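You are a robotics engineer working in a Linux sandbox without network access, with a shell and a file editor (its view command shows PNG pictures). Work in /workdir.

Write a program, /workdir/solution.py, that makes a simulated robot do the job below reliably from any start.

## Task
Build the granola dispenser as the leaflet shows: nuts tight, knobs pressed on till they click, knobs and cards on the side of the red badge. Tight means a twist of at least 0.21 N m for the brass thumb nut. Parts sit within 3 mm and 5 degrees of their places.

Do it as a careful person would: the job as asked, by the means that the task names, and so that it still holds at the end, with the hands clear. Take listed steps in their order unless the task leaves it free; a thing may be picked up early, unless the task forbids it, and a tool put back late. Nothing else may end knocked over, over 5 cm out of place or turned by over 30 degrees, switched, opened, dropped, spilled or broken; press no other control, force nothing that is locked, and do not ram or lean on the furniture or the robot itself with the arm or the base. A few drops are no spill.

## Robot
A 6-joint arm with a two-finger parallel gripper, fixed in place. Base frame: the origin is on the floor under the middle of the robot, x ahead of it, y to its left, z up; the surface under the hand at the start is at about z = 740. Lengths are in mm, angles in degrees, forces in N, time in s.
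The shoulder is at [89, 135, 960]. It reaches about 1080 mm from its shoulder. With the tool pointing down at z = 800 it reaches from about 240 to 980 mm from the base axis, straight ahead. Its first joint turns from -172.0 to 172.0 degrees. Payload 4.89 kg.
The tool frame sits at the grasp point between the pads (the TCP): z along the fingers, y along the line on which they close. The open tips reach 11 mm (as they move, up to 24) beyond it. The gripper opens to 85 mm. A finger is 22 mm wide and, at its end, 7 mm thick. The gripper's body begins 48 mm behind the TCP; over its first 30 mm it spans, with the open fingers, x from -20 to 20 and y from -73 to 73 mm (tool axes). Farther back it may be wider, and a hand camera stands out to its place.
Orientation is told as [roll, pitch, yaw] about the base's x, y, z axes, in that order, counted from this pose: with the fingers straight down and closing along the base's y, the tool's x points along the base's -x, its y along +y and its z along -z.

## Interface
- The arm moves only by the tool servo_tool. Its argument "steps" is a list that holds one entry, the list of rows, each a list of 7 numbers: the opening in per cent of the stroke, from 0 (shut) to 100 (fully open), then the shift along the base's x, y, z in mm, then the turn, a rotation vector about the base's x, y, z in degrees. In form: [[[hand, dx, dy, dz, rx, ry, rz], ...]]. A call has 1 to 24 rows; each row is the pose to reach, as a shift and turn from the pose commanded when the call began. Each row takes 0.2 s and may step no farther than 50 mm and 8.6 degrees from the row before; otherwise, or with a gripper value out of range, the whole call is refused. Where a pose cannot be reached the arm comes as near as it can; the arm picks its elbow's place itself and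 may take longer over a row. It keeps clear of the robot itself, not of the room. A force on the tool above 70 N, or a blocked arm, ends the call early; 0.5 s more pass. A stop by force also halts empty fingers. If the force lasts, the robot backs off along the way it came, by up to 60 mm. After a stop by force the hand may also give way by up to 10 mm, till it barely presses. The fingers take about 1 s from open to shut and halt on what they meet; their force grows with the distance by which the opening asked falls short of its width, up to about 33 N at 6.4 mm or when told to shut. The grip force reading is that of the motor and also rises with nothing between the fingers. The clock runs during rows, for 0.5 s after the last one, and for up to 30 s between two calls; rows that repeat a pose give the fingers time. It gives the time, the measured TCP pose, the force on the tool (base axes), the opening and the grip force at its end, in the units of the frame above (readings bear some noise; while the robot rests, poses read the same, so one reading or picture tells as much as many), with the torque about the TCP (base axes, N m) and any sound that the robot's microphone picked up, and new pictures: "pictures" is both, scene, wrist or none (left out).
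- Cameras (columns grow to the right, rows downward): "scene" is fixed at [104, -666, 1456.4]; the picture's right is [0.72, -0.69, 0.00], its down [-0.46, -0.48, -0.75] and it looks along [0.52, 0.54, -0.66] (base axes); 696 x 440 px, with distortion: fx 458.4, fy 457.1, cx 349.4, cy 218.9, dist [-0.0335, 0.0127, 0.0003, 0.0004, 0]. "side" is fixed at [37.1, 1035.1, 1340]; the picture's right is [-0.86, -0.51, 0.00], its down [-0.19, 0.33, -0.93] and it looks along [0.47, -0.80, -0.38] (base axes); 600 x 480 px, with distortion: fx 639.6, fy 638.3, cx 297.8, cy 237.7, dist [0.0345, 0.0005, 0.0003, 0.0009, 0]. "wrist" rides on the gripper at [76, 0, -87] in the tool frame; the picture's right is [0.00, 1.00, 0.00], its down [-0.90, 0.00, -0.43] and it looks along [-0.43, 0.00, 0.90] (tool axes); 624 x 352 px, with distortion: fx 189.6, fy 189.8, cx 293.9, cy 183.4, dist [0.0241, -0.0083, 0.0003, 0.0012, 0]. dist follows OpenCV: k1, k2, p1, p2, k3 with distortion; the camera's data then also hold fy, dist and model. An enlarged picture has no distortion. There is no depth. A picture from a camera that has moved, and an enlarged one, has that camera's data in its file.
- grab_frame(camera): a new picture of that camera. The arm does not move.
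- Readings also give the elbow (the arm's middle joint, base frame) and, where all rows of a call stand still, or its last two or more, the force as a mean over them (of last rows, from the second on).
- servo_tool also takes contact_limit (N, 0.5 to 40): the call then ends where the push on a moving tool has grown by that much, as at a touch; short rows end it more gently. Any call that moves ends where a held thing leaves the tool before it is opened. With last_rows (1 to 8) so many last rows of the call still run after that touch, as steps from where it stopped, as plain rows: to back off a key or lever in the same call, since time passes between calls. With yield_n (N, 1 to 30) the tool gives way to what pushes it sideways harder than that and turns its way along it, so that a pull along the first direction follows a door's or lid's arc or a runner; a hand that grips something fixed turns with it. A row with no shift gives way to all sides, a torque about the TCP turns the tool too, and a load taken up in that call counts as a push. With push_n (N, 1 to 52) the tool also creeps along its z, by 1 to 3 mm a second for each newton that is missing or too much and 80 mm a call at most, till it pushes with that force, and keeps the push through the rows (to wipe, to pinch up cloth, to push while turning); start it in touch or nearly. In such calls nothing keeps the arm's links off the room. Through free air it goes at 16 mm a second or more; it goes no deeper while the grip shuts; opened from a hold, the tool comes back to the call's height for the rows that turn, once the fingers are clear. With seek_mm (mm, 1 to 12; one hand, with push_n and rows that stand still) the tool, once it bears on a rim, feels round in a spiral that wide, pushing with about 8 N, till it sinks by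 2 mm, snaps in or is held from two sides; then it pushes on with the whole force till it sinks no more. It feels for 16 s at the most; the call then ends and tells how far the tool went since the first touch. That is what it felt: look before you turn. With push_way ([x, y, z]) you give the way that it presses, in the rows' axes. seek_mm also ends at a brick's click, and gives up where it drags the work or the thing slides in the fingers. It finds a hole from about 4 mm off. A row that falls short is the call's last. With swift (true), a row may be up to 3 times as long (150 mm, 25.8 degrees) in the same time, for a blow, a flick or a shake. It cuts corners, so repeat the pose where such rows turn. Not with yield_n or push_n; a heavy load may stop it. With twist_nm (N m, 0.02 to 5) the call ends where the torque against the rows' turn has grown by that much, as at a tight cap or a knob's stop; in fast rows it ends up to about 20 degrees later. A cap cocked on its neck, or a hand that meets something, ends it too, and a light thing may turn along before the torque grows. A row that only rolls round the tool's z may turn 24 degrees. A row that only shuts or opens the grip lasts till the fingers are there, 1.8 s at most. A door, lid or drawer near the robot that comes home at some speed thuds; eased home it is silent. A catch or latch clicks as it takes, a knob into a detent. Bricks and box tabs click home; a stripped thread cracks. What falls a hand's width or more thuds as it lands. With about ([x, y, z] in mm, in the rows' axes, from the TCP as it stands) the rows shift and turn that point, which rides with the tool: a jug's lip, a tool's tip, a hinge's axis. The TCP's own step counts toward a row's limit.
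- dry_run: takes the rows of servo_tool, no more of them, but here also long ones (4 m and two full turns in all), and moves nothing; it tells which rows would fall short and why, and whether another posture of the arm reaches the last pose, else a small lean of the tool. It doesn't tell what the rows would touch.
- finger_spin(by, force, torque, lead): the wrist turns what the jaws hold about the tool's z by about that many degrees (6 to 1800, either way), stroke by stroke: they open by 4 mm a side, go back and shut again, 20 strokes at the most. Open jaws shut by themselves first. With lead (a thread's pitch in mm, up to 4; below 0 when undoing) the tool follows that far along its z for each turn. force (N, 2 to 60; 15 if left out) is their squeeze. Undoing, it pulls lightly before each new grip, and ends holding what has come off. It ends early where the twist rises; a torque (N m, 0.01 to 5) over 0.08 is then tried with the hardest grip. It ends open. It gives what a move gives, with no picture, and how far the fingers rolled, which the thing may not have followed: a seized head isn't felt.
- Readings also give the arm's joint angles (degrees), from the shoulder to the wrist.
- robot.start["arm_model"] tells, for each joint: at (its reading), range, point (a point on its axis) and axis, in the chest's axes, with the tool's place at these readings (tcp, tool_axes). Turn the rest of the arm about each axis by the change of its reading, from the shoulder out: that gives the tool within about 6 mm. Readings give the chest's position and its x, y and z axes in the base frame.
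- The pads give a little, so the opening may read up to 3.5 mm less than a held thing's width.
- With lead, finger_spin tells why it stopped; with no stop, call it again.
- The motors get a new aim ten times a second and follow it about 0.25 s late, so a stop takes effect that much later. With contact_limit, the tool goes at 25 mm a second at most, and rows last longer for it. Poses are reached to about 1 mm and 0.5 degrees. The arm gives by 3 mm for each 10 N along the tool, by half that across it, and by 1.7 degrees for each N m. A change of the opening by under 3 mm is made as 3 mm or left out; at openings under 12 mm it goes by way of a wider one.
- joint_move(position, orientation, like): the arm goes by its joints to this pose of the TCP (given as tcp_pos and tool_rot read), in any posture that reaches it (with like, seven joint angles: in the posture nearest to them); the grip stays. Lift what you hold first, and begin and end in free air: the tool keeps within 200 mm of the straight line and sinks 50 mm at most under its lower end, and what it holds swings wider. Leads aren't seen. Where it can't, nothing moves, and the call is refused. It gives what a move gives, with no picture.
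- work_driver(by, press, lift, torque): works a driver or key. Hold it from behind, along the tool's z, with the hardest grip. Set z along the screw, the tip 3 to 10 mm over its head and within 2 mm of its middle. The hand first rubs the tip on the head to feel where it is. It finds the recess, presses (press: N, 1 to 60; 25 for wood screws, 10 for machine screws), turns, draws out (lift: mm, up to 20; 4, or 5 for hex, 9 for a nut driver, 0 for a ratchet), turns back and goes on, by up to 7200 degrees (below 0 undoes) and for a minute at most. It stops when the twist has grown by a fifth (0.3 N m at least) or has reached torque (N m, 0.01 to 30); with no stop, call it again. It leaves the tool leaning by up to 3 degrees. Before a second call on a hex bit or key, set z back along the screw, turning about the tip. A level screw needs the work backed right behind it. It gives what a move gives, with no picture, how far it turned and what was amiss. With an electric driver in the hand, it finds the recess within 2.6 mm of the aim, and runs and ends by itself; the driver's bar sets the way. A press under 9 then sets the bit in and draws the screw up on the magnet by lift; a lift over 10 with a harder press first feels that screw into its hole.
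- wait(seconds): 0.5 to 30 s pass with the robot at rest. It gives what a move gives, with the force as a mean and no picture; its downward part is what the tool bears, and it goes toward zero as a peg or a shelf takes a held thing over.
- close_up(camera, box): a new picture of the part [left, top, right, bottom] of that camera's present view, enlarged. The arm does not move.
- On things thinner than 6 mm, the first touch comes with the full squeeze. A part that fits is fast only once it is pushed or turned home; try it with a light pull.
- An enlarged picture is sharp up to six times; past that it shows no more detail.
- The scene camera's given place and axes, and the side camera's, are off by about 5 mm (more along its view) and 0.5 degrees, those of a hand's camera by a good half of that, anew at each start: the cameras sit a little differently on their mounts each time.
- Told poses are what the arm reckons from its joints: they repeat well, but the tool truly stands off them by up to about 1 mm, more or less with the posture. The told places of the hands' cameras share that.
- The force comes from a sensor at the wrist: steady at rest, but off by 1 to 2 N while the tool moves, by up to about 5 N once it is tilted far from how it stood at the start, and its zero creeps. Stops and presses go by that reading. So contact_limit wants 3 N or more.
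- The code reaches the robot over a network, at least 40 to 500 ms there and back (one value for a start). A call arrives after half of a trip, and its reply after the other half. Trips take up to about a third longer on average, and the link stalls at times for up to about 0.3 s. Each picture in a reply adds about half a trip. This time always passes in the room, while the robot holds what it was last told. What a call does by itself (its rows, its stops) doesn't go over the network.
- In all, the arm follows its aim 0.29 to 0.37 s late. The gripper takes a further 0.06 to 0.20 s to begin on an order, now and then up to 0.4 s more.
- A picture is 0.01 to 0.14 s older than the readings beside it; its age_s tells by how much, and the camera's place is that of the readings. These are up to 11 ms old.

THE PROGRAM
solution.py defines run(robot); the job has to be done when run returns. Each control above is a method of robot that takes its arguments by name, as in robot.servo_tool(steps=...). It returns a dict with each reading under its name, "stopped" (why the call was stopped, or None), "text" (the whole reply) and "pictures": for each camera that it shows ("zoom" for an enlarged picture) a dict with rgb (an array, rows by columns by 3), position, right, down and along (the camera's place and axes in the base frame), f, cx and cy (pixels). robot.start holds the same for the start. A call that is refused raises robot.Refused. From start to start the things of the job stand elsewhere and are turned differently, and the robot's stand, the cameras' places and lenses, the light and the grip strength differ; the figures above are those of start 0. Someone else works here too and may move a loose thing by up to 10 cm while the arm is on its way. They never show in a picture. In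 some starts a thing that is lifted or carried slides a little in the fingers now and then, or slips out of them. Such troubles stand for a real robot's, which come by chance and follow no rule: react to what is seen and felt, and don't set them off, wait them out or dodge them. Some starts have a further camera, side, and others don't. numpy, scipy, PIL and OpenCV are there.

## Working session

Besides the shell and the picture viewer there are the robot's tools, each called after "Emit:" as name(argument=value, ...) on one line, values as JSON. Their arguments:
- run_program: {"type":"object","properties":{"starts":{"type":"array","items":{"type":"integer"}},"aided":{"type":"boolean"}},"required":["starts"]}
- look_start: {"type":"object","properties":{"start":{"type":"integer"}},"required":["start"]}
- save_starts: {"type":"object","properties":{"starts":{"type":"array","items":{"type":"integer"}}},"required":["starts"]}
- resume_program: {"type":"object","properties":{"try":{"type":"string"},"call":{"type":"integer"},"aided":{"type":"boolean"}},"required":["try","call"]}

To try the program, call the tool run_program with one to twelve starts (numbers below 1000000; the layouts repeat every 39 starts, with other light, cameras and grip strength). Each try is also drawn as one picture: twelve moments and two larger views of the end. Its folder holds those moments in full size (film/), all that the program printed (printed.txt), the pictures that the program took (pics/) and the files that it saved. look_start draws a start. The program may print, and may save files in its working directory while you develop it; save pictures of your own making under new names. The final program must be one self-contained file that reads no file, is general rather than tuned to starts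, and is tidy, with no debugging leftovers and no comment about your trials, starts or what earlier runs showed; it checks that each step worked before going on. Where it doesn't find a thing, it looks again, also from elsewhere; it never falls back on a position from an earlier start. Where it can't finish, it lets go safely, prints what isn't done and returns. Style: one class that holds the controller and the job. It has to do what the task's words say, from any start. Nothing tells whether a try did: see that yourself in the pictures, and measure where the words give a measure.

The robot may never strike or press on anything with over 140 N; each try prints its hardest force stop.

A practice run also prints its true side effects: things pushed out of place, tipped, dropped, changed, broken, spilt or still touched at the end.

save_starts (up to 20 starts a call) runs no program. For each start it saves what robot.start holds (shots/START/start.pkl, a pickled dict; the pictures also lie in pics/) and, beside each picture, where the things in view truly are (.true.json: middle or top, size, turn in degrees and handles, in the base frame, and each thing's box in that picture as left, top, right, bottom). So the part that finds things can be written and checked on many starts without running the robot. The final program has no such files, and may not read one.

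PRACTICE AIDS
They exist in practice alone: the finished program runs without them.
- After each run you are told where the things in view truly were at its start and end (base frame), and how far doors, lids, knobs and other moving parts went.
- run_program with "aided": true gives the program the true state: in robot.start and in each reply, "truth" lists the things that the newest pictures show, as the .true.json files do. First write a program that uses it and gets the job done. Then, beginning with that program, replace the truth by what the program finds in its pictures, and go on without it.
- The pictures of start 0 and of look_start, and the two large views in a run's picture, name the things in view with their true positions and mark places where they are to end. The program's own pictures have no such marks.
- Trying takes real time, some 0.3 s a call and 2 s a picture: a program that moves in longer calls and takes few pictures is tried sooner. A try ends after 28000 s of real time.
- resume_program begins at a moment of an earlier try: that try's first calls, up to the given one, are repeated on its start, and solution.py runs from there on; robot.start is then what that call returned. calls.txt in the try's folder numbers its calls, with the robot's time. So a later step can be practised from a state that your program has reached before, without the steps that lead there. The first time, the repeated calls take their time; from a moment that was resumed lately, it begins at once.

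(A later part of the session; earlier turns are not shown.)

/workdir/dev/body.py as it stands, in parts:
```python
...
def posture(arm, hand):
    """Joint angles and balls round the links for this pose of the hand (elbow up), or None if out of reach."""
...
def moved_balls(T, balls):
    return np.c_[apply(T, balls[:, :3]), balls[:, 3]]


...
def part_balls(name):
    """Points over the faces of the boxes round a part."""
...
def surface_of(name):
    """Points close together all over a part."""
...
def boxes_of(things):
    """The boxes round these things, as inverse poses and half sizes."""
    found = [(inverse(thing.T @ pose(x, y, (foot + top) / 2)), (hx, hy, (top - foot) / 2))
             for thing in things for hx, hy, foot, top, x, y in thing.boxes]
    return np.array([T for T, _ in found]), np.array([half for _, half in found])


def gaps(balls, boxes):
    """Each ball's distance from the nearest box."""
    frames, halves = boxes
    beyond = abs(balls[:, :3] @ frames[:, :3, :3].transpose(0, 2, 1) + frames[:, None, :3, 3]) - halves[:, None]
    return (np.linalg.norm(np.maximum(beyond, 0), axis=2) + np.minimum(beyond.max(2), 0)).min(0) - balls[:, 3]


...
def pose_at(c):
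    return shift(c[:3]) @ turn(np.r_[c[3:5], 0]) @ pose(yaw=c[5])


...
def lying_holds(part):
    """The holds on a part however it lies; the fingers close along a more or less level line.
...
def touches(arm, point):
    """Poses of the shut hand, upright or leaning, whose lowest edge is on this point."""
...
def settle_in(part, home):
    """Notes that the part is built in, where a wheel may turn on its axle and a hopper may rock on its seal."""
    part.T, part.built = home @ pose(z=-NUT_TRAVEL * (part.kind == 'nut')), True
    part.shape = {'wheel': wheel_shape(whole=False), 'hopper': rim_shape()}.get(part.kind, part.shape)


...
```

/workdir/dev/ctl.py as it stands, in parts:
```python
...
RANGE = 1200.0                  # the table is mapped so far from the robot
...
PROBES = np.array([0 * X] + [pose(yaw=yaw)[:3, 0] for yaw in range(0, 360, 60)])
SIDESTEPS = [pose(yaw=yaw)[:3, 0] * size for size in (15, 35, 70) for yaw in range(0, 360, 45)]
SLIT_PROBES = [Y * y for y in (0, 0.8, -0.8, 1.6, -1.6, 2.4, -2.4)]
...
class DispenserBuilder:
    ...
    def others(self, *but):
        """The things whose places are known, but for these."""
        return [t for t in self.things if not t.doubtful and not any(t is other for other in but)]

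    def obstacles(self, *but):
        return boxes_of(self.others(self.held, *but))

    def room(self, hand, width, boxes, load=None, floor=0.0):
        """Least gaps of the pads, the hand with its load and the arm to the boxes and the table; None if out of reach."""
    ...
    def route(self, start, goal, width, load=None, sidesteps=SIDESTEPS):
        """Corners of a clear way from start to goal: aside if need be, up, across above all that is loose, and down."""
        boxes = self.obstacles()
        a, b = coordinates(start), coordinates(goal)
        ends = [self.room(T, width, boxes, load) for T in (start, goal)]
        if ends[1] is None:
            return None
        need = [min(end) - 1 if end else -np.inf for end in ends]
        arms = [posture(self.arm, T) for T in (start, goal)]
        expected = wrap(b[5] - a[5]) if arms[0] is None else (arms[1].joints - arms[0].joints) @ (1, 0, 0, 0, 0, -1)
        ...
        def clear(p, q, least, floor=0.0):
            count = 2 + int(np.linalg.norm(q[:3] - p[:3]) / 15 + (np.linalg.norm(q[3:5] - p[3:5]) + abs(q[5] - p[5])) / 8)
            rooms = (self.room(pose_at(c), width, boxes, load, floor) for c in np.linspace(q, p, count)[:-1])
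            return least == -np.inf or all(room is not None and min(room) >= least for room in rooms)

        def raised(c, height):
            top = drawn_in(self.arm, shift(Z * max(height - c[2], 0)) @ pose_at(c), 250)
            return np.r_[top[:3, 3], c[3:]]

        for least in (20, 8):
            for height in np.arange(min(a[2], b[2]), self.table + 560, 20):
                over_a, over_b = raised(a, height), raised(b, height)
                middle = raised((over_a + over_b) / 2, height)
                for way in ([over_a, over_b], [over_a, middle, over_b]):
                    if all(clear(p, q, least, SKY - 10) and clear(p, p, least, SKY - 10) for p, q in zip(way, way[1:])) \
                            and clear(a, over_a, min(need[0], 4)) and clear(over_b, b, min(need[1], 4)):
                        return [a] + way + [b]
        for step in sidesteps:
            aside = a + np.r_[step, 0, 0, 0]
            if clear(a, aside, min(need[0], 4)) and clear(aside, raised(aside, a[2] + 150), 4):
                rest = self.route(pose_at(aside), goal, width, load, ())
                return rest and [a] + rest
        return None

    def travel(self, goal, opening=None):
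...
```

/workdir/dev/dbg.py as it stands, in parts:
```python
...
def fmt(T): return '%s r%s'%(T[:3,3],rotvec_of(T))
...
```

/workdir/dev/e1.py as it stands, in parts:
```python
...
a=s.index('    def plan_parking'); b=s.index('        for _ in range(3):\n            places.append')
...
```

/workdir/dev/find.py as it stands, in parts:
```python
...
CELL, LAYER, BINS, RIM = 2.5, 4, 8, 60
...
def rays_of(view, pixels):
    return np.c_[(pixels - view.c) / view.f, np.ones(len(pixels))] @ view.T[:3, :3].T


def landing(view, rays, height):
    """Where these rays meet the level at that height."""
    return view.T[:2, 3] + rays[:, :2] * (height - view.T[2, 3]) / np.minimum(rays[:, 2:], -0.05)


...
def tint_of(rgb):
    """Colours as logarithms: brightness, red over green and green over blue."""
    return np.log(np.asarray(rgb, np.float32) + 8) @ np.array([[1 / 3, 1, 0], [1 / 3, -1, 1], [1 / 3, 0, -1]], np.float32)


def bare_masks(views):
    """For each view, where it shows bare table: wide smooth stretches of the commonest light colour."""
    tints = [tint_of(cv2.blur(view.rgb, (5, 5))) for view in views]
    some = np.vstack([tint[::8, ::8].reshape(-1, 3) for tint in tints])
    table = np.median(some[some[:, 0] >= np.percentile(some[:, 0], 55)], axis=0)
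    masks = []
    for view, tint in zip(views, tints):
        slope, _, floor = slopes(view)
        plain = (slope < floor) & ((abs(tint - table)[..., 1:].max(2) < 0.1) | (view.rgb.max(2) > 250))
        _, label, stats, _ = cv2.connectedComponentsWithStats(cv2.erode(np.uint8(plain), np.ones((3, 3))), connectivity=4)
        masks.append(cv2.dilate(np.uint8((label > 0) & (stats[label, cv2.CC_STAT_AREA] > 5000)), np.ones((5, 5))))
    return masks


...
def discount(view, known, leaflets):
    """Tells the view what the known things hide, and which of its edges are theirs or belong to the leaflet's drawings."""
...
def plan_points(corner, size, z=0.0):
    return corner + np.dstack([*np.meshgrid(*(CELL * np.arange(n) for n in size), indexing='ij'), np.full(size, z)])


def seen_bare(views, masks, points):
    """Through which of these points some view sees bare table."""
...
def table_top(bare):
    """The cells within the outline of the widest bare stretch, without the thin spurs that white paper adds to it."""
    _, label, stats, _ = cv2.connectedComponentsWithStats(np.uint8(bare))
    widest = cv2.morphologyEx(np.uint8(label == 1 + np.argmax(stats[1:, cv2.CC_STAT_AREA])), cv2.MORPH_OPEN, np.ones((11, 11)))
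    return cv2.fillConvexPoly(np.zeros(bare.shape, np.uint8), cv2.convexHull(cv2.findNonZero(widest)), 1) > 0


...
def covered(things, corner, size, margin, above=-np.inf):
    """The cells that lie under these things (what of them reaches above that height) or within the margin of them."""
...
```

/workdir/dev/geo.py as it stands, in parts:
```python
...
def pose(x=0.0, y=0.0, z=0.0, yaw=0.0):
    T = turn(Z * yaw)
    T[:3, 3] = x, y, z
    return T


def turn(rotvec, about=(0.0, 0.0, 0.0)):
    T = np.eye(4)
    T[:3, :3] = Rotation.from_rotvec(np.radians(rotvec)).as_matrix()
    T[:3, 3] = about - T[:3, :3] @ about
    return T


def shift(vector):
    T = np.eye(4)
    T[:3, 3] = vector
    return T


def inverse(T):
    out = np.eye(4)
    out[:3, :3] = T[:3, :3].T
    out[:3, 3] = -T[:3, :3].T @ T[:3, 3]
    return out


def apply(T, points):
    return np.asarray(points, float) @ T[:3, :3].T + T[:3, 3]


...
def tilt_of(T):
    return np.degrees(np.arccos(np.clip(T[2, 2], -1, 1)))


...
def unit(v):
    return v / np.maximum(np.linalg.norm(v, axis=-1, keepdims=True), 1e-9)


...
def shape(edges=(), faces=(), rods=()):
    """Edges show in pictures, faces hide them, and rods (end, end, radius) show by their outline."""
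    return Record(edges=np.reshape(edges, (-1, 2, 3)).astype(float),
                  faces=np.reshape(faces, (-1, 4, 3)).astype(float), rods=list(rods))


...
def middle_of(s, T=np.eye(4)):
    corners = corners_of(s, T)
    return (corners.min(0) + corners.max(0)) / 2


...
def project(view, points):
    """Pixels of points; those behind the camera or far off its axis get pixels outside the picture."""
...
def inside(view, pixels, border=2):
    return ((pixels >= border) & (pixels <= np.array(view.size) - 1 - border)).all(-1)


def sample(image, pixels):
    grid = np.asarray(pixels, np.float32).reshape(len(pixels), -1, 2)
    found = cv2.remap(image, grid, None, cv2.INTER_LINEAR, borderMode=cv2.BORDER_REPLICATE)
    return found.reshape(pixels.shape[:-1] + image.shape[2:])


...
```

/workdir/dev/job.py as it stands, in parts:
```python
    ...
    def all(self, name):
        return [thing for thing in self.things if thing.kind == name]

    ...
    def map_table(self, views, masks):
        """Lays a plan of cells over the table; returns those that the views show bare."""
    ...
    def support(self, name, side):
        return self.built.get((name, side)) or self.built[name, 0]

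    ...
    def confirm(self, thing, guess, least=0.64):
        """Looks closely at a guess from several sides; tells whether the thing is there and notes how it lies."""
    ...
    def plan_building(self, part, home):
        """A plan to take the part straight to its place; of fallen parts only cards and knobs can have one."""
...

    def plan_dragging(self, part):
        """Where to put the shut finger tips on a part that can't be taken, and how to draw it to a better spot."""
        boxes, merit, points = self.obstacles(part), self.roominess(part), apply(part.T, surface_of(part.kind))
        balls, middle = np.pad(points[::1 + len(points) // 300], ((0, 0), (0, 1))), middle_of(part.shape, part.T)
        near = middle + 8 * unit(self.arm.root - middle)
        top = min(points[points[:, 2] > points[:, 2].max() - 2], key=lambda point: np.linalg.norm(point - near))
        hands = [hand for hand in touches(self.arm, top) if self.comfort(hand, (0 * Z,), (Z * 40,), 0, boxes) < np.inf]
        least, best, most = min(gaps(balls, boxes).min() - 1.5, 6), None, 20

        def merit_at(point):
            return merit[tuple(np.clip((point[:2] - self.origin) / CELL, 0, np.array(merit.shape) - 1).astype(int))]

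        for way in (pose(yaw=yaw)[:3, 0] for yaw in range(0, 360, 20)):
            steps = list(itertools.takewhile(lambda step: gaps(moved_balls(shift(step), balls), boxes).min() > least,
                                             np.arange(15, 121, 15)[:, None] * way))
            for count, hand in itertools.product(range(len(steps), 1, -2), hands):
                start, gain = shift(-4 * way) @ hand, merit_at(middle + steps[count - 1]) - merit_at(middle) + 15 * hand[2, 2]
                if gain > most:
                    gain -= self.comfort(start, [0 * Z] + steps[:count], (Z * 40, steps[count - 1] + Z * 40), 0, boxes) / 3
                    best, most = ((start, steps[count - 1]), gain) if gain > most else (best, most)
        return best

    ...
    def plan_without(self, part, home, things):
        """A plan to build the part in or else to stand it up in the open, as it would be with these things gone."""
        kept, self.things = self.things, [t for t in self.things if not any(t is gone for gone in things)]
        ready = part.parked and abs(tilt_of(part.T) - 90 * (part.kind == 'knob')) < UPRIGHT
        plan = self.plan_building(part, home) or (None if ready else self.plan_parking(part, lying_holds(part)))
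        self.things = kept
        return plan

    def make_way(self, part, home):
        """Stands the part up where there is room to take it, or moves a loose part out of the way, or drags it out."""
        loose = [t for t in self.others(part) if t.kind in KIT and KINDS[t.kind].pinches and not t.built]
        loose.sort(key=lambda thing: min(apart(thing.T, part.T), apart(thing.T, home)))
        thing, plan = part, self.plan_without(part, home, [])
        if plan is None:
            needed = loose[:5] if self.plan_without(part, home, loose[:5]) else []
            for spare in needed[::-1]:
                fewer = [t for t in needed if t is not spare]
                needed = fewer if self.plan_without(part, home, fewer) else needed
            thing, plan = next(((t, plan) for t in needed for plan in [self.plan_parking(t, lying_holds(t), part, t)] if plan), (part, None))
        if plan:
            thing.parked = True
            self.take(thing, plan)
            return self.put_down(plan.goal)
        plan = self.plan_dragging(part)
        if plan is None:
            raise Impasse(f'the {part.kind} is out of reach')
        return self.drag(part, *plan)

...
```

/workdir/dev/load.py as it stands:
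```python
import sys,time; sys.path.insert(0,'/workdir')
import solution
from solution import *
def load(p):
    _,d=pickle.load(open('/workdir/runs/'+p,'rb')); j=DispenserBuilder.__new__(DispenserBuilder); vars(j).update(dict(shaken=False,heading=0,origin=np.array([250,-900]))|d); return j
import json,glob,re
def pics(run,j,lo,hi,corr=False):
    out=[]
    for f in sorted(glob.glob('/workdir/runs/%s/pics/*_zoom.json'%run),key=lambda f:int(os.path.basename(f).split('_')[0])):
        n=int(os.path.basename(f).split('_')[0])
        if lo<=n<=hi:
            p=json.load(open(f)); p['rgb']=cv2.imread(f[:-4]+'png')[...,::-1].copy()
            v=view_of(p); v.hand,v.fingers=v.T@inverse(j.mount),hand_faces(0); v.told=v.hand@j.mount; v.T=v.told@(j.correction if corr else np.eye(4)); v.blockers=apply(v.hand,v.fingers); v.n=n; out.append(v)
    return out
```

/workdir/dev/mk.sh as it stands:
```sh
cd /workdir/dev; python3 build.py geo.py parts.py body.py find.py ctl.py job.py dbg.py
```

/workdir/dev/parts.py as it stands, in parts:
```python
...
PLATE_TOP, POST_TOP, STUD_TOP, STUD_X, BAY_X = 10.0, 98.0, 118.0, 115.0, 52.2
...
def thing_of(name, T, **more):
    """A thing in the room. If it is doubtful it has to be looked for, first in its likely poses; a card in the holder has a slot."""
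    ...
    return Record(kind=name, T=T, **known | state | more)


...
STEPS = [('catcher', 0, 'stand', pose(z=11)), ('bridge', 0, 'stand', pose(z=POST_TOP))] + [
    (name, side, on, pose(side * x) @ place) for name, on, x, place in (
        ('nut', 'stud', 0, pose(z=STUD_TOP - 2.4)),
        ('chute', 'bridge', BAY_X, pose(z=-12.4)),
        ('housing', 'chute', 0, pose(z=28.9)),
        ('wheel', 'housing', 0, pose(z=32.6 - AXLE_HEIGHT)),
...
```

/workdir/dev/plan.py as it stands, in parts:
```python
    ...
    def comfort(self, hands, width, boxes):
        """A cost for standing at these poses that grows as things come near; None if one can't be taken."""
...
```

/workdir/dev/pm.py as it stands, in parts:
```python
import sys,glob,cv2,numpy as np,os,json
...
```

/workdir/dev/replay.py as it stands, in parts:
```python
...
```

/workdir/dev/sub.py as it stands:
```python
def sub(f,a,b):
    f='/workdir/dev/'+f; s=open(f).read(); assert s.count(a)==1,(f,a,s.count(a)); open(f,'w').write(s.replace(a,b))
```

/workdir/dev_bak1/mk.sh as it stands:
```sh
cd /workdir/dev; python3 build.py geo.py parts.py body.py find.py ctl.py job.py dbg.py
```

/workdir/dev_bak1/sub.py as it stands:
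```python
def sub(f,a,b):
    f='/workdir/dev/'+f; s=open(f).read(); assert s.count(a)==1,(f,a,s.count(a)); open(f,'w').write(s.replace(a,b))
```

```bash
cd /workdir/dev; cat > t49.py <<'E'
from load import *
solution.log=lambda *a,**k:0
run='064_start284'; j=load(run+'/ck_catcher0.pkl'); c=j.all('catcher')[0]; home=j.built['stand',0].T@pose(z=11)
for s in j.all('stranger')[:4]: print(s.T[:2,3], bool(j.plan_without(c,home,[s])))
V=pics(run,j,0,10**6,True); V=V[:-7]; print(len(V))
for v in V: discount(v,[],j.all('leaflet'))
masks=bare_masks(V); bare=j.map_table(V,masks)
im=np.dstack([bare*255,j.top*120+bare*135,covered(j.things,j.corner,j.top.shape,0)*255]).astype(np.uint8)[::-1,::-1]; print(j.origin,im.shape)
im=cv2.resize(im,(624,int(624*im.shape[0]/im.shape[1])))
o=[cv2.resize(np.where(m[...,None]>0,v.rgb[...,::-1]*(1,1,0.6),v.rgb[...,::-1]).astype(np.uint8),(312,176)) for v,m in list(zip(V,masks))[1:5]]
cv2.imwrite('/tmp/a.png',np.vstack([im,np.hstack(o[:2]),np.hstack(o[2:])]))
E
timeout 500 python3 t49.py 2>&1 | tail; sed -n '/^def seen_bare/,$p' find.py
```

```text
[ 213.81 -249.19] False
[ 179.9 -427.3] False
[227.4  226.45] True
[ 236.15 -462.3 ] False
23
[  87.4 -574.8] (361, 616, 3)
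def seen_bare(views, masks, points):
    """Through which of these points some view sees bare table."""
    bare = np.zeros(points.shape[:-1], bool)
    for view, mask in zip(views, masks):
        pixels = project(view, points)
        bare |= inside(view, pixels) & (sample(mask, pixels) > 0)
    return bare


def table_top(bare):
    """The cells within the outline of the widest bare stretch, without the thin spurs that white paper adds to it."""
    _, label, stats, _ = cv2.connectedComponentsWithStats(np.uint8(bare))
    widest = cv2.morphologyEx(np.uint8(label == 1 + np.argmax(stats[1:, cv2.CC_STAT_AREA])), cv2.MORPH_OPEN, np.ones((11, 11)))
    return cv2.fillConvexPoly(np.zeros(bare.shape, np.uint8), cv2.convexHull(cv2.findNonZero(widest)), 1) > 0


def grown(cells, margin):
    return cv2.dilate(np.uint8(cells), np.ones((1 + 2 * round(margin / CELL),) * 2)) > 0


def find_leaflet(free, corner, near):
    """The leaflet on its easel, which faces this point, told by its foot: taken cells with free ones before and beside them."""
    offsets = plan_points(np.array([-250, -250, 0]), (201, 201))[::2, ::2]
    cells, found = plan_points(corner, free.shape)[::2, ::2], []
    for yaw in range(360):
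        x, y = apply(pose(yaw=-yaw), offsets).transpose(2, 0, 1)[:2]
        under, before = (abs(x) < 208) & (abs(y - 24) < 20), (abs(x) < 208) & (abs(y + 6) < 10)
        beside = (abs(abs(x) - 226) < 14) & (abs(y - 24) < 20)
        kernel = before / before.sum() + beside / beside.sum() / 2 - 1.5 * under / under.sum()
        allowed = (np.linalg.norm(cells - near, axis=2) < 450) & ((cells - near) @ pose(yaw=yaw)[:3, 1] > 0)
        score = cv2.filter2D(np.float32(free[::2, ::2]), -1, kernel, borderType=cv2.BORDER_REPLICATE) * allowed
        found.append((score.max(), pose(*cells.reshape(-1, 3)[score.argmax()], yaw)))
    score, T = max(found, key=lambda item: item[0])
    log('leaflet', round(score, 2), fmt(T))  # dev
    return [thing_of('easel', T), thing_of('leaflet', T @ pose(0, 12, 4) @ turn(X * 60))] if score > 0.6 else []


def covered(things, corner, size, margin, above=-np.inf):
    """The cells that lie under these things (what of them reaches above that height) or within the margin of them."""
    cover = np.zeros(size, np.uint8)
    for thing in things:
        for hx, hy, foot, top, x, y in thing.boxes:
            box = apply(thing.T, list(itertools.product((x - hx, x + hx), (y - hy, y + hy), (foot, top))))
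            if box[:, 2].max() > above:
                cv2.fillConvexPoly(cover, cv2.convexHull(np.int32(np.rint((box - corner) / CELL))[:, 1::-1].copy()), 1)
    return grown(cover, margin)


def strangers(views, masks, unexplained, corner):
    """Boxes round whatever else stands on the table, as high as the views leave room for."""
    _, label, stats, _ = cv2.connectedComponentsWithStats(cv2.morphologyEx(np.uint8(unexplained), cv2.MORPH_OPEN, np.ones((9, 9))))
    found = []
    for index in range(1, len(stats)):
        points = corner + CELL * np.pad(np.argwhere(label == index), ((0, 0), (0, 1)))
        columns = points[::1 + len(points) // 400] + np.arange(10, 290, 20)[:, None, None] * Z
        heights = 10 + 20 * np.cumprod(~seen_bare(views, masks, columns), axis=0).sum(0)
        (x, y), size, yaw = cv2.minAreaRect(np.float32(points[:, :2]))
        found.append(thing_of('stranger', pose(x, y, corner[2], yaw), boxes=[(size[0] / 2, size[1] / 2, 0, np.percentile(heights, 75), 0, 0)]))
    return found
```

View /tmp/a.png

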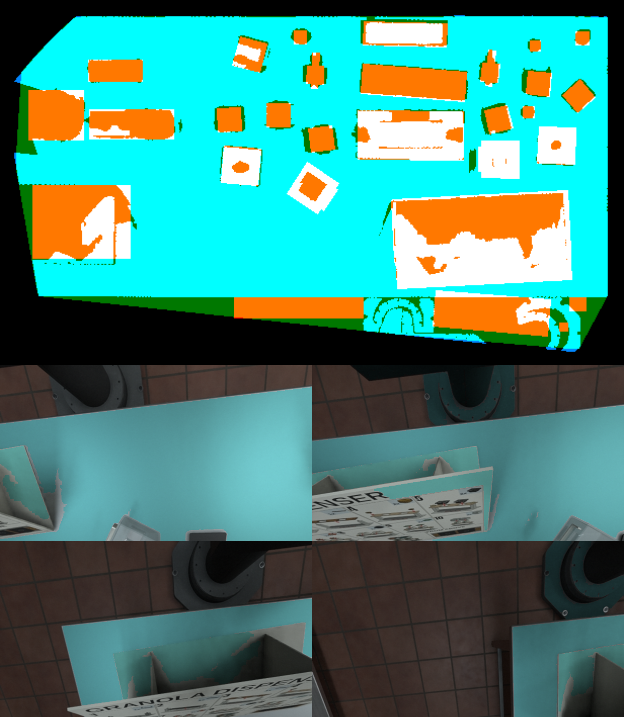

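```bash
cd /workdir/dev; cat > t50.py <<'E'
from load import *
j=load('064_start284/ck_catcher0.pkl')
for d in sorted(glob.glob('/workdir/runs/064_*')):
    run=d[14:]; V=pics(run,j,0,52)[:24]
    V=[v for v in V if v.T[2,3]>1150]
    masks=bare_masks(V); tints=[tint_of(cv2.blur(v.rgb,(5,5))) for v in V]
    some=np.vstack([t[::8,::8].reshape(-1,3) for t in tints]); table=np.median(some[some[:,0]>=np.percentile(some[:,0],55)],axis=0)
    on,off=[],[]
    for v,m,t in zip(V,masks,tints):
        n,l=cv2.connectedComponents(cv2.erode(m,np.ones((5,5))),connectivity=4)
        for i in range(1,n):
            px=np.argwhere(l==i)
            if len(px)<3000: continue
            P=landing(v,rays_of(v,np.float32(px[::50,::-1])),740)
            votes=np.array([inside(w,project(w,P))&(sample(k,project(w,P))>0) for w,k in zip(V,masks)]).sum(0)
            (on if np.median(votes)>2 else off).append(round(float(t[l==i][:,0].mean()-table[0]),2))
    print(run[-3:],len(V),'%.2f'%table[0],'on',sorted(on)[:5],'off',sorted(off)[::-1][:9])
E
timeout 550 python3 t50.py 2>&1 | tail -14
```

```text
Traceback (most recent call last):
  File "/workdir/dev/t50.py", line 15, in <module>
    votes=np.array([inside(w,project(w,P))&(sample(k,project(w,P))>0) for w,k in zip(V,masks)]).sum(0)
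                             ~~~~~~~^^^^^
  File "/workdir/solution.py", line 207, in project
    local = apply(inverse(view.T), points)
  File "/workdir/solution.py", line 41, in apply
    return np.asarray(points, float) @ T[:3, :3].T + T[:3, 3]
           ~~~~~~~~~~~~~~~~~~~~~~~~~~^~~~~~~~~~~~~
ValueError: matmul: Input operand 1 has a mismatch in its core dimension 0, with gufunc signature (n?,k),(k,m?)->(n?,m?) (size 3 is different from 2)
```

```bash
cd /workdir/dev; sed -i 's/,740)$/,740); P=np.c_[P,np.full(len(P),740)]/' t50.py; timeout 550 python3 t50.py 2>&1 | tail -14
```

```text
274 21 5.27 on [-1.2, -0.94, -0.93, -0.72, -0.71] off [0.17, -0.56, -0.58, -0.62, -0.62, -0.63, -0.64, -0.7, -0.74]
275 21 5.28 on [-1.12, -0.76, -0.74, -0.65, -0.6] off [0.06, -0.44, -0.48, -0.5, -0.52, -0.53, -0.53, -0.55, -0.56]
276 20 5.28 on [-0.05, -0.01, -0.0, 0.02, 0.06] off [0.26, 0.11, 0.08, -0.51, -0.51, -0.52, -0.55, -0.57, -0.58]
277 21 5.26 on [-0.99, -0.84, -0.74, -0.63, -0.15] off [0.01, -0.51, -0.54, -0.62, -0.65, -0.65, -0.66, -0.67, -0.68]
278 20 5.38 on [-1.01, -0.87, -0.85, -0.58, -0.13] off [0.03, -0.5, -0.66, -0.72, -0.73, -0.74, -0.75, -0.77, -0.81]
279 20 5.24 on [-1.03, -0.95, -0.88, -0.84, -0.67] off [-0.44, -0.5, -0.57, -0.57, -0.59, -0.62, -0.64, -0.69, -0.75]
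280 20 5.35 on [-1.13, -0.86, -0.81, -0.58, -0.16] off [0.03, -0.41, -0.63, -0.64, -0.68, -0.69, -0.71, -0.71, -0.72]
281 21 5.31 on [-1.1, -0.89, -0.7, -0.68, -0.07] off [0.02, -0.5, -0.54, -0.55, -0.55, -0.58, -0.6, -0.63, -0.65]
282 21 5.20 on [-0.89, -0.87, -0.86, -0.67, -0.43] off [-0.53, -0.55, -0.6, -0.6, -0.61, -0.62, -0.65, -0.68, -0.7]
283 20 5.28 on [-1.22, -0.88, -0.72, -0.69, -0.13] off [0.2, -0.09, -0.34, -0.4, -0.42, -0.44, -0.45, -0.47, -0.5]
284 21 5.05 on [-1.13, -0.84, -0.79, -0.63, -0.5] off [-0.02, -0.04, -0.13, -0.81, -0.87, -0.89, -0.93, -1.05, -1.16]
285 21 5.24 on [-0.99, -0.94, -0.93, -0.58, -0.14] off [-0.54, -0.54, -0.64, -0.64, -0.66, -0.66, -0.68, -0.71, -0.76]
```

```bash
cd /workdir/dev; cat > t51.py <<'E'
from load import *
j=load('064_start284/ck_catcher0.pkl'); ims=[]
for d in sorted(glob.glob('/workdir/runs/064_*')):
    run=d[14:]; V=pics(run,j,0,60)[:26]
    V=[v for v in V if v.T[2,3]>1150]
    masks=bare_masks(V); tints=[tint_of(cv2.blur(v.rgb,(5,5))) for v in V]
    some=np.vstack([t[::8,::8].reshape(-1,3) for t in tints]); table=np.median(some[some[:,0]>=np.percentile(some[:,0],55)],axis=0)
    M=[]
    for v,m,t in zip(V,masks,tints):
        n,l=cv2.connectedComponents(cv2.erode(m,np.ones((5,5))),connectivity=4)
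        mean=np.bincount(l.ravel(),t[...,0].ravel())/np.bincount(l.ravel())
        M.append(cv2.dilate(np.uint8((l>0)&(mean[l]>table[0]-0.35)),np.ones((5,5))))
    cells=plan_points(np.array([-100,-1200,740]),(int(1400/CELL),int(2400/CELL))); rng=np.linalg.norm(cells-j.arm.root,axis=2)<RANGE
    a=seen_bare(V,masks,cells)&rng; b=seen_bare(V,M,cells)&rng
    ims.append(cv2.resize(np.dstack([table_top(a)*120+a*135,table_top(b)*120+b*135,table_top(b)*120+b*135]).astype(np.uint8)[::-1,::-1],(320,187),interpolation=cv2.INTER_AREA))
cv2.imwrite('/tmp/a.png',np.vstack([np.hstack(ims[i:i+4]) for i in (0,4,8)]))
E
timeout 550 python3 t51.py 2>&1 | tail -5
```

```text
(no output)
```

View /tmp/a.png

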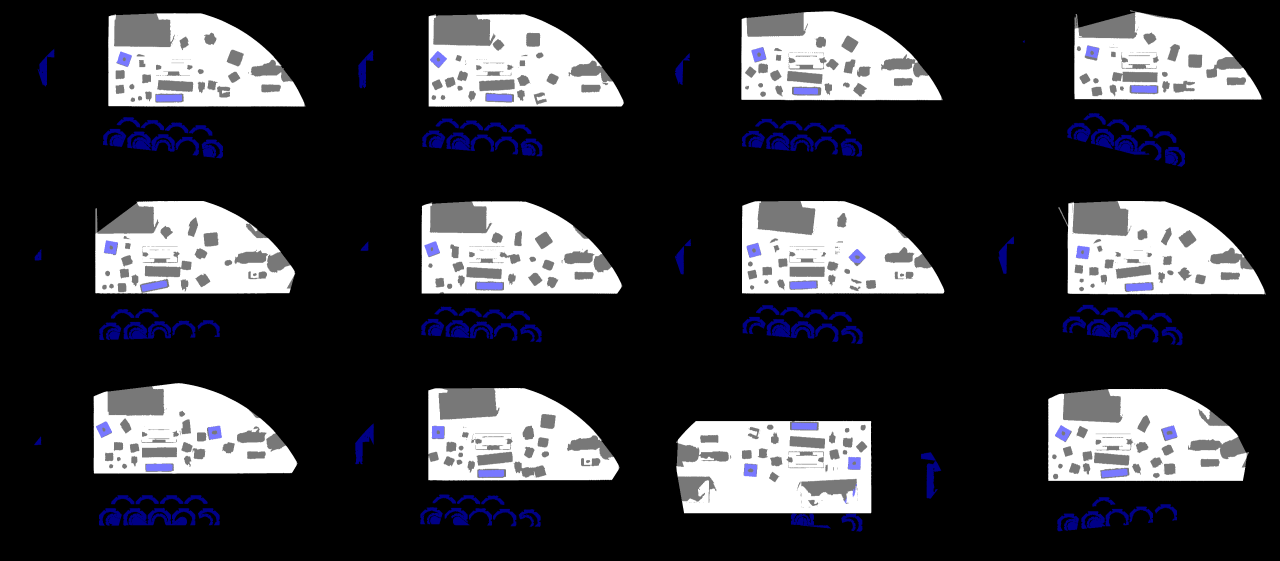

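```bash
cd /workdir/dev; cat > /tmp/ed.py <<'E'
from sub import sub
sub('find.py',"""        masks.append(cv2.dilate(np.uint8((label > 0) & (stats[label, cv2.CC_STAT_AREA] > 5000)), np.ones((5, 5))))
""","""        areas = stats[:, cv2.CC_STAT_AREA]
        light = np.bincount(label.ravel(), tint[..., 0].ravel()) > (table[0] - 0.38) * areas
        masks.append(cv2.dilate(np.uint8((label > 0) & (light & (areas > 5000))[label]), np.ones((5, 5))))
""")
E
PYTHONPATH=. python3 /tmp/ed.py; sh mk.sh; (timeout 500 python3 replay.py 064_start284 2>&1 | tail -8 > /tmp/o284) & timeout 500 python3 replay.py 064_start279 2>&1 | tail -9; wait; cat /tmp/o284;  timeout 300 python3 replay.py 064_start277 2>&1 | tail -9; python3 pm.py 064_start279 3 420 169,170,181,182,183,184
```

```text
calibration [657.38 -29.58 740.2 ] r[ 0.06  0.06 86.33] [ 0.76 -1.84  1.48] r[-0.37 -0.1   0.1 ] [0.89 0.87 0.88 0.85 0.87 0.91 0.86]
stand [794.87 -50.92 740.2 ] r[ -0.    -0.   -90.09] 
catcher [561.02 -71.55 740.2 ] r[ 0.    0.   88.92] 
easel [952.5 159.9 740.2] r[ -0.  -0. -91.] 
leaflet [964.5  159.69 744.2 ] r[ 46.42 -47.23 -81.81] 
stranger [ 636.25 -780.1   740.2 ] r[0. 0. 0.] [26. 70.  0. 90.  0.  0.]
stranger [ 716.49 -887.77  740.2 ] r[ 0.    0.   36.03] [ 63.  38.   0. 290.   0.   0.]
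stranger [ 771.25 -740.1   740.2 ] r[0. 0. 0.] [ 46. 105.   0. 130.   0.   0.]
stand [654.49 -49.67 739.27] r[ 0.    0.   89.56] 
catcher [903.36 -35.72 739.27] r[ 0.    0.   88.97] 
easel [ 504.9  -214.8   739.27] r[ 0.  0. 93.] 
leaflet [ 492.92 -215.43  743.27] r[45.79 48.25 83.57] 
stranger [439.9  762.7  739.27] r[0. 0. 0.] [ 90. 120.   0. 290.   0.   0.]
stranger [703.65 825.2  739.27] r[ 0.  0. 90.] [ 68.  61.   0. 290.   0.   0.]
stranger [681.15 638.95 739.27] r[ 0.  0. 90.] [104.  36.   0. 210.   0.   0.]
stranger [813.65 678.95 739.27] r[ 0.  0. 90.] [66. 26.  0. 90.  0.  0.]
calibration [ 721.68 -155.01  739.98] r[ 0.04  0.05 89.27] [-2.21  2.21 -3.28] r[ 0.05 -0.23 -0.24] [0.87 0.84 0.85 0.81 0.88 0.89 0.83]
stand [ 846.51 -150.51  739.98] r[ -0.    -0.   -90.06] 
catcher [ 630.14 -185.82  739.98] r[ 0.    0.   89.08] 
easel [1010.1    87.3   739.98] r[ -0.  -0. -90.] 
leaflet [1022.1    87.3   743.98] r[ 46.72 -46.72 -80.93] 
stranger [ 687.6  -878.95  739.98] r[ 0.  0. 90.] [69. 28.  0. 90.  0.  0.]
stranger [ 821.35 -798.95  739.98] r[ 0.  0. 90.] [ 66.  44.   0. 130.   0.   0.]
stranger [ 947.6  -427.7   739.98] r[ 0.  0. 90.] [22. 15.  0. 50.  0.  0.]
```

View /tmp/a.png

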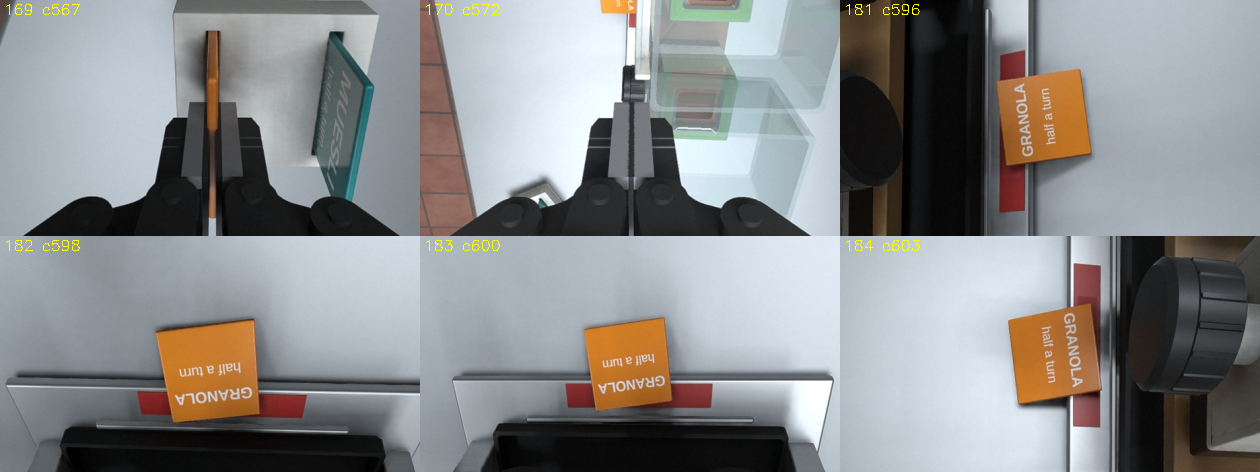

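```bash
cd /workdir/dev; python3 pm.py 064_start277 95 130 | cut -c1-900; cat > t52.py <<'E'
from load import *
solution.log=lambda *a,**k:0
def state(run,upto):
    j=load(run+'/ck_catcher0.pkl'); st=j.built['stand',0]
    j.built|={('stud',s):thing_of('stud',st.T@pose(s*STUD_X)) for s in(-1,1)}
    for name,side,on,place in STEPS:
        P=sorted((p for p in j.all(name) if not p.built and p.side!=-side or not side),key=lambda p:-side*(inverse(st.T)@p.T)[0,3])
        home=j.support(on,side).T@place
        if (name,side)==upto: return j,P[0],home
        settle_in(P[0],home); j.built[name,side]=P[0]
def found(j,run,part,idx,mid):
    V=pics(run,j,0,10**6,True); V=[V[i] for i in idx]; part.slot=None; part.doubtful=True; j.scan=lambda *a:V
    print(j.confirm(part,shift(np.array(mid)-middle_of(part.shape))),fmt(part.T),middle_of(part.shape,part.T)); j.aim=V[-1].hand; del j.scan
if __name__=='__main__':
    j,p,home=state('064_start279',('card',-1)); found(j,'064_start279',p,range(181,185),(726,-56,750))
    pickle.dump((j,p,home),open('/tmp/s279.pkl','wb'))
    pl=j.plan_without(p,home,[]); print(pl and (fmt(p.T@pl.meet),pl.total,fmt(pl.goal),pl.hover))
    d=j.plan_dragging(p); print(d and (fmt(d[0]),d[1]))
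E
timeout 500 python3 t52.py 2>&1 | tail; sed -n '/^def hand_on/,/^def seats/p' body.py
```

```text
105 105
95:290:803,-124,1120 96:292:859,-114,1119 97:294:836,-261,1119 98:296:871,-237,1120 99:298:901,-104,1120 100:300:985,-154,1017 101:302:916,-248,990 102:304:895,-356,995 103:306:744,-29,997 104:308:825,-259,997
True [700.81 -59.81 743.22] r[52.5  62.42 80.39] [725.54 -56.58 750.56]
('[740.11 -53.74 778.  ] r[ -0.5  -30.1    7.21]', np.float64(36.75993197868516), '[746.65   1.35 987.2 ] r[ 0.    0.   89.91]', np.float64(69.82939335723859))
('[741.23 -65.12 783.27] r[  1.78 -44.98   4.3 ]', array([-112.76,  -41.04,    0.  ]))
def hand_on(way, lean):
    """The hand's pose in a part's frame when it holds it this way, leaning about its closing line."""
    a = np.radians(lean)
    aside = -np.sign(lean) * 11 * np.cos(a) * min(1, abs(lean) / 35)
    return way.T @ pose(aside, 0, way.low + 11 * abs(np.sin(a))) @ turn(Y * lean) @ pose(z=tip_reach(way.width))


def hold_of(part, way, grasp, meet, come, cost, hover=None):
    """A hold: grasp and meet are the hand's poses in the part's frame once the fingers are shut and before that.

    The hand comes from the direction come; it looks from hover mm off, and is clear of the part at near."""
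    pads = apply(part.T @ meet, hand_balls(way.width)[:24, :3])
    near = (points_of(part) @ come).max() - (pads @ come).min() + 8
    return Record(way=way, grasp=grasp, meet=meet, come=come, near=near, hover=hover or near + 50, cost=way.cost + cost)


def standing_holds(part, leans):
    """The holds on a standing part, the first of these leans being the best."""
    return [hold_of(part, way, grasp, grasp, Z, min(0.4 * abs(lean - leans[0]), 20), max(60, 125 - way.low))
            for lean in leans for way in KINDS[part.kind].grips for grasp in [hand_on(way, lean)]]


def fingers_fit(name, way, grasp, width):
    """Whether the hand can come straight to this pose and shut to that width without meeting the part."""
    x, y, z = apply(inverse(grasp), surface_of(name)).T
    behind = z + tip_reach(way.width) + way.margin
    fingers = (abs(x) < 11 + 2 * way.margin) & (abs(y) > width / 2 + 1.5) & (abs(y) < way.opening / 2 + 10 + 0.6 * behind) & (behind > 0)
    return not (fingers | (abs(x) < 24) & (z > 40)).any()


def lying_holds(part):
    """The holds on a part however it lies; the fingers close along a more or less level line.

    To reach farther, a standing wall may be met askew, so that the fingers turn the part as they shut."""
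    holds = []
    for way in KINDS[part.kind].pinches:
        x, y, z = (part.T @ way.T)[2, :3]
        wall = way.width < 10 and tilt_of(part.T) < UPRIGHT
        for lean, inset, aside in itertools.product(range(-60, 61, 15), (10, 4, 0.5), (0, -way.aside, way.aside)):
            grasp = way.T @ turn(Y * (np.degrees(np.arctan2(x, z)) + lean)) @ pose(aside, 0, tip_reach(way.width) - inset)
            if abs(y) < 0.5 and fingers_fit(part.kind, way, grasp, way.width):
                for skew in (0, 12, -12, 24, -24) if wall and abs(lean) > 40 else (0,):
                    meet = turn(Z * skew, way.T[:3, 3]) @ grasp
                    cost = 25 * abs(y) + abs(lean) / 10 + 5 / inset + abs(aside) / 3 + abs(skew) / 2
                    if not skew or fingers_fit(part.kind, way, meet, way.opening - 7):
                        holds.append(hold_of(part, way, grasp, meet, (part.T @ meet)[:3, 2], cost))
    return holds


def touches(arm, point):
    """Poses of the shut hand, upright or leaning, whose lowest edge is on this point."""
    tips, inward = np.array(spots(11, 7, -tip_reach(0))), np.degrees(np.arctan2(*(arm.root - point)[1::-1]))
    for lean, toward, yaw in itertools.product((0, 15, 30, 45, 60), range(10, 360, 30), TWO):
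        hand = pose(yaw=inward + toward) @ turn(Y * lean) @ pose(yaw=yaw)
        corners = apply(hand, tips)
        yield shift(point - corners[corners[:, 2] < corners[:, 2].min() + 1].mean(0)) @ hand


def seats(part, home, grasp):
```

```bash
cd /workdir/dev; cat > /tmp/ed.py <<'E'
from sub import sub
sub('ctl.py',"""        for step in sidesteps:
            aside = a + np.r_[step, 0, 0, 0]
            if clear(a, aside, min(need[0], 4)) and clear(aside, raised(aside, a[2] + 150), 4):
                rest = self.route(pose_at(aside), goal, width, load, ())
                return rest and [a] + rest
        return None
""","""        outs = ([end] + [aside for aside in end + sidesteps if clear(end, aside, min(gap, 4))
                         and clear(aside, raised(aside, self.table + 400), 4)][:2] for end, gap in zip((a, b), need))
        for out_a, out_b in list(itertools.product(*outs))[1:]:
            rest = self.route(pose_at(out_a), pose_at(out_b), width, load, sidesteps[:0])
            if rest:
                return [rest[0] + a - out_a] + rest + [rest[-1] + b - out_b]
        return None
""")
sub('ctl.py',"SIDESTEPS = [pose(yaw=yaw)[:3, 0] * size for size in (15, 35, 70) for yaw in range(0, 360, 45)]",
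 "SIDESTEPS = np.array([(*pose(yaw=yaw)[:3, 0] * size, 0, 0, 0) for size in (15, 35, 70, 110) for yaw in range(0, 360, 45)])")
sub('ctl.py','"""Corners of a clear way from start to goal: aside if need be, up, across above all that is loose, and down."""',
 '"""Corners of a clear way from start to goal: up, across above all that is loose, and down, with steps aside if need be."""')
E
PYTHONPATH=. python3 /tmp/ed.py; sh mk.sh; cat > t53.py <<'E'
from t52 import *
j,p,home=pickle.load(open('/tmp/s279.pkl','rb')); pl=j.plan_building(p,home); G=shift(pl.come*pl.hover)@p.T@pl.meet
t=time.time(); print(np.array(j.route(j.aim,G,pl.way.opening)),time.time()-t, pl.way.width)
S=shift(Z*12+pl.come*30)@p.T@pl.meet; p.grasp=pl.grasp; j.held=p
t=time.time(); print(np.array(j.route(S,shift(Z*59)@pl.goal@pl.grasp,pl.way.width,moved_balls(inverse(p.grasp),part_balls('card')))),time.time()-t)
j,p,home=state('064_start277',('housing',1)); found(j,'064_start277',p,range(100,105),(1093,-298,769)); print(j.arm.root)
pickle.dump((j,p,home),open('/tmp/s277.pkl','wb'))
E
timeout 500 python3 t53.py 2>&1 | tail -22; python3 pm.py 064_start277 3 420 92,93,97,101,102,104
```

```text
[[ 706.06 -186.59  887.45   26.33   -7.36  -87.95]
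 [ 706.06 -186.59  887.45   26.33   -7.36  -87.95]
 [ 706.06 -186.59 1058.43   26.33   -7.36  -87.95]
 [ 705.15  -40.41 1058.43    1.44  -30.05    7.38]
 [ 705.15  -40.41  838.43    1.44  -30.05    7.38]
 [ 705.15  -55.41  838.43    1.44  -30.05    7.38]] 1.8093702793121338 52.4
[[ 725.09  -54.46  815.96    1.44  -30.05    7.38]
 [ 700.34  -29.71  815.96    1.44  -30.05    7.38]
 [ 700.34  -29.71 1035.96    1.44  -30.05    7.38]
 [ 724.48    1.38 1094.15   -0.16 -103.59   -0.09]
 [ 724.48    1.38 1094.15   -0.16 -103.59   -0.09]
 [ 724.48    1.38 1094.15   -0.16 -103.59   -0.09]] 2.888791084289551
True [1071.43 -276.79  769.26] r[101.5  -41.04 101.71] [1095.01 -299.59  769.3 ]
[ 60.1  -0.2 959.9]
```

View /tmp/a.png

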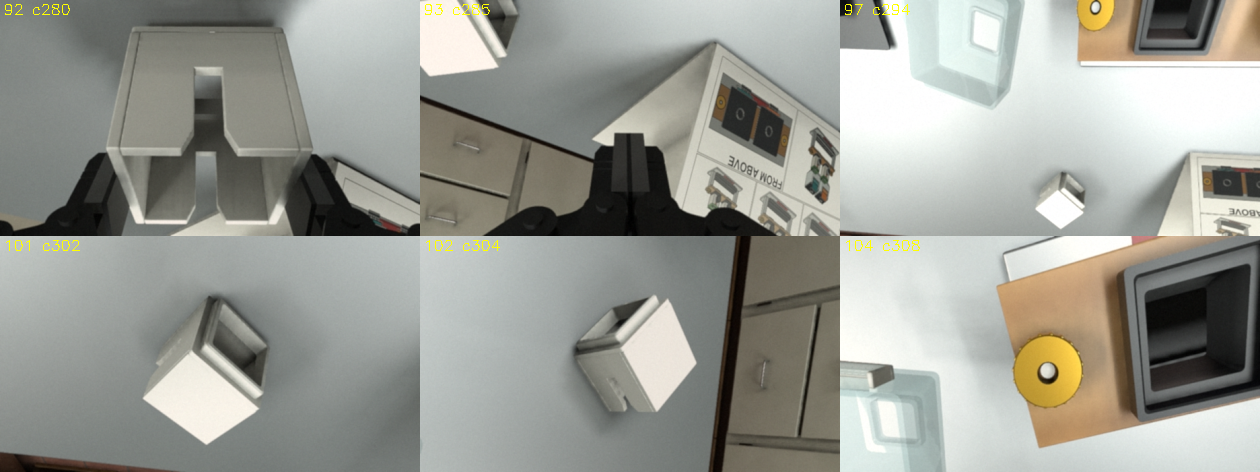

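```bash
cd /workdir/dev; sed -n '/^def arm_of/,/^def moved_balls/p' body.py; cat > t54.py <<'E'
from t52 import *
j,p,home=pickle.load(open('/tmp/s277.pkl','rb'))
for lean in (0,30,45,60,75,85):
    r=[max([d for d in range(800,1300,5) if posture(j.arm,pose(60+d,0,800)@turn(-Y*lean)@pose(yaw=yaw))] or [0]) for yaw in (0,90,180)]; print(lean,r)
points=apply(p.T,surface_of(p.kind)); middle=middle_of(p.shape,p.T); boxes=j.obstacles(p)
for k in (8,20):
  near = middle + k * unit(j.arm.root - middle)
  top = min(points[points[:, 2] > points[:, 2].max() - 2], key=lambda point: np.linalg.norm(point - near)); print(top)
  for h in touches(j.arm,top):
    r=j.room(h,0,boxes)
    if r: print(round(tilt_of(h)),np.array(r),j.comfort(h,(0*Z,),(Z*40,),0,boxes))
n=0
for h in lying_holds(p):
    r=j.room(p.T@h.meet,h.way.opening,boxes)
    if r and n<8: n+=1; print('hold',h.way.width,round(tilt_of(p.T@h.meet)),np.array(r))
E
timeout 500 python3 t54.py 2>&1 | tail -32
```

```text
def arm_of(model, chest):
    """The arm's lengths and limits from the robot's own model of it."""
    point, axis = np.array(model['point']), np.array(model['axis'])
    side = axis[1]
    flat = point - np.outer((point - point[0]) @ side, side)
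    return Record(root=point[0] + chest, upper=np.linalg.norm(flat[3] - flat[1]), fore=np.linalg.norm(flat[4] - flat[3]),
                  aside=(point[6] - point[0]) @ side, fore_aside=(point[4] - point[0]) @ side,
                  wrist=(point[5] - point[6]) @ axis[5], hand=(model['tcp'] - point[5]) @ axis[6],
                  limits=np.array(model['range'])[[0, 1, 3, 4, 5, 6]])


def posture(arm, hand):
    """Joint angles and balls round the links for this pose of the hand (elbow up), or None if out of reach."""
    up = hand[:3, 2]
    centre = hand[:3, 3] + arm.hand * up - arm.root
    far = np.hypot(*centre[:2])
    if far < arm.aside + 120:
        return None
    heading = np.arctan2(centre[1], centre[0]) - np.arcsin(arm.aside / far)
    out, side = np.array([np.cos(heading), np.sin(heading), 0]), np.array([-np.sin(heading), np.cos(heading), 0])
    link = unit(np.cross(side, up))
    wrist = centre - arm.wrist * link - arm.aside * side
    cosine = (wrist @ wrist - arm.upper ** 2 - arm.fore ** 2) / (2 * arm.upper * arm.fore)
    if abs(cosine) > 0.975:
        return None
    bend = np.arccos(cosine)
    lean = np.arctan2(wrist @ out, wrist[2]) - np.arctan2(arm.fore * np.sin(bend), arm.upper + arm.fore * cosine)
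    joints = np.degrees([heading, lean, bend, lean + bend + np.arctan2(link[2], link @ out), np.arccos(-side @ up),
                         -np.arctan2(-hand[:3, 1] @ link, hand[:3, 0] @ link)])
    if (joints < arm.limits[:, 0] + 5).any() or (joints > arm.limits[:, 1] - 5).any() or abs(joints[4] - 90) > 62:
        return None
    elbow = arm.upper * (np.sin(lean) * out + np.cos(lean) * Z)
    fore = arm.fore_aside * side
    links = ((arm.aside * side + elbow / 3, arm.aside * side + elbow, 52), (arm.aside * side + elbow, elbow + fore, 64),
             (elbow + fore, wrist + fore, 54),
             (wrist + fore - 15 * side, wrist + arm.aside * side, 54), (centre - (arm.wrist + 15) * link, centre, 54),
             (centre + 15 * up, centre - 80 * up, 50))
    balls = [np.linspace((*a + arm.root, r), (*b + arm.root, r), 2 + int(np.linalg.norm(b - a) / 25)) for a, b, r in links]
    return Record(joints=joints, balls=np.vstack(balls))


def drawn_in(arm, hand, most=60):
    """This pose or, if it is out of reach, the next one toward the robot that isn't."""
    inward = unit((arm.root - hand[:3, 3]) * (1, 1, 0))
    return next((T for back in range(0, most + 1, 6) for T in [shift(inward * back) @ hand] if posture(arm, T)), hand)


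def moved_balls(T, balls):
0 [915, 915, 0]
30 [1025, 1025, 0]
45 [1060, 1060, 0]
60 [1070, 1070, 0]
75 [1055, 1055, 0]
85 [1035, 1035, 0]
[1088.87 -299.87  796.13]
60 [ 55.65  35.87 -55.03] inf
60 [ 55.65  32.5  -55.03] inf
60 [ 55.65  32.5  -62.75] inf
[1076.04 -294.6   797.95]
45 [57.48 57.06 -0.33] inf
45 [57.48 34.32 -0.33] inf
45 [ 57.48  66.95 -22.42] inf
45 [ 57.48  59.48 -22.42] inf
60 [ 57.48  26.3  -44.84] inf
60 [ 57.48  26.3  -44.84] inf
60 [ 57.48  34.32 -60.93] inf
```

```bash
cd /workdir/dev; cat > /tmp/ed.py <<'E'
from sub import sub
sub('job.py',"""    def plan_dragging(self, part):
""","""    def plan_dragging(self, part, nearer):
""")
sub('job.py','''"""Where to put the shut finger tips on a part that can't be taken, and how to draw it to a better spot."""''',
 '''"""Where to put the shut tips on a part that can't be taken, so much nearer than its middle, and where to draw it."""''')
sub('job.py',"near = middle + 8 * unit(","near = middle + nearer * unit(")
sub('job.py',"        plan = self.plan_dragging(part)\n","        plan = next(filter(None, (self.plan_dragging(part, nearer) for nearer in (8, 20, 30, 40))), None)\n")
E
PYTHONPATH=. python3 /tmp/ed.py; sh mk.sh; cat > t54.py <<'E'
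from t52 import *
j,p,home=pickle.load(open('/tmp/s277.pkl','rb'))
points=apply(p.T,surface_of(p.kind)); middle=middle_of(p.shape,p.T); boxes=j.obstacles(p)
for k in (20,30,40):
  d=j.plan_dragging(p,k); print(k,d and (fmt(d[0]),d[1]))
  near = middle + k * unit(j.arm.root - middle)
  top = min(points[points[:, 2] > points[:, 2].max() - 2], key=lambda point: np.linalg.norm(point - near)); print(top)
  for h in touches(j.arm,top):
    r=j.room(h,0,boxes)
    if r and min(r)>-10: print(round(tilt_of(h)),np.array(r),j.comfort(h,(0*Z,),(Z*40,),0,boxes),[(t.kind,round(gaps(posture(j.arm,h).balls,boxes_of([t])).min())) for t in j.others(p) if gaps(posture(j.arm,h).balls,boxes_of([t])).min()<25])
E
timeout 500 python3 t54.py 2>&1 | tail -32
```

```text
20 None
[1076.04 -294.6   797.95]
45 [57.48 57.06 -0.33] inf [('bridge', 14), ('stand', 7), ('chute', 0), ('nut', 0)]
45 [57.48 34.32 -0.33] inf [('bridge', 14), ('stand', 7), ('chute', 0), ('nut', 0)]
30 None
[1066.53 -292.08  797.93]
45 [57.45 47.9  -0.  ] inf [('bridge', 14), ('stand', 10), ('chute', 0), ('nut', 3)]
45 [57.45 24.8  -0.  ] inf [('bridge', 14), ('stand', 10), ('chute', 0), ('nut', 3)]
60 [57.45  3.25 -7.69] inf [('bridge', 8), ('stand', 19), ('hopper', -8), ('nut', 17)]
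60 [57.45 -5.69 -7.69] inf [('bridge', 8), ('stand', 19), ('hopper', -8), ('nut', 17)]
40 ('[1057.94 -294.49  822.81] r[-66.6    3.73 160.79]', array([-60.,   0.,   0.]))
[1063.21 -295.53  797.92]
45 [57.44 44.9   0.54] 27.75410140813062 [('bridge', 14), ('stand', 11), ('chute', 1), ('nut', 4)]
45 [57.44 21.59  0.54] 24.76037481731145 [('bridge', 14), ('stand', 11), ('chute', 1), ('nut', 4)]
60 [57.44 -1.27 -5.91] inf [('bridge', 11), ('stand', 22), ('hopper', -6), ('nut', 21)]
60 [57.44 -9.89 -5.91] inf [('bridge', 11), ('stand', 22), ('hopper', -6), ('nut', 21)]
```

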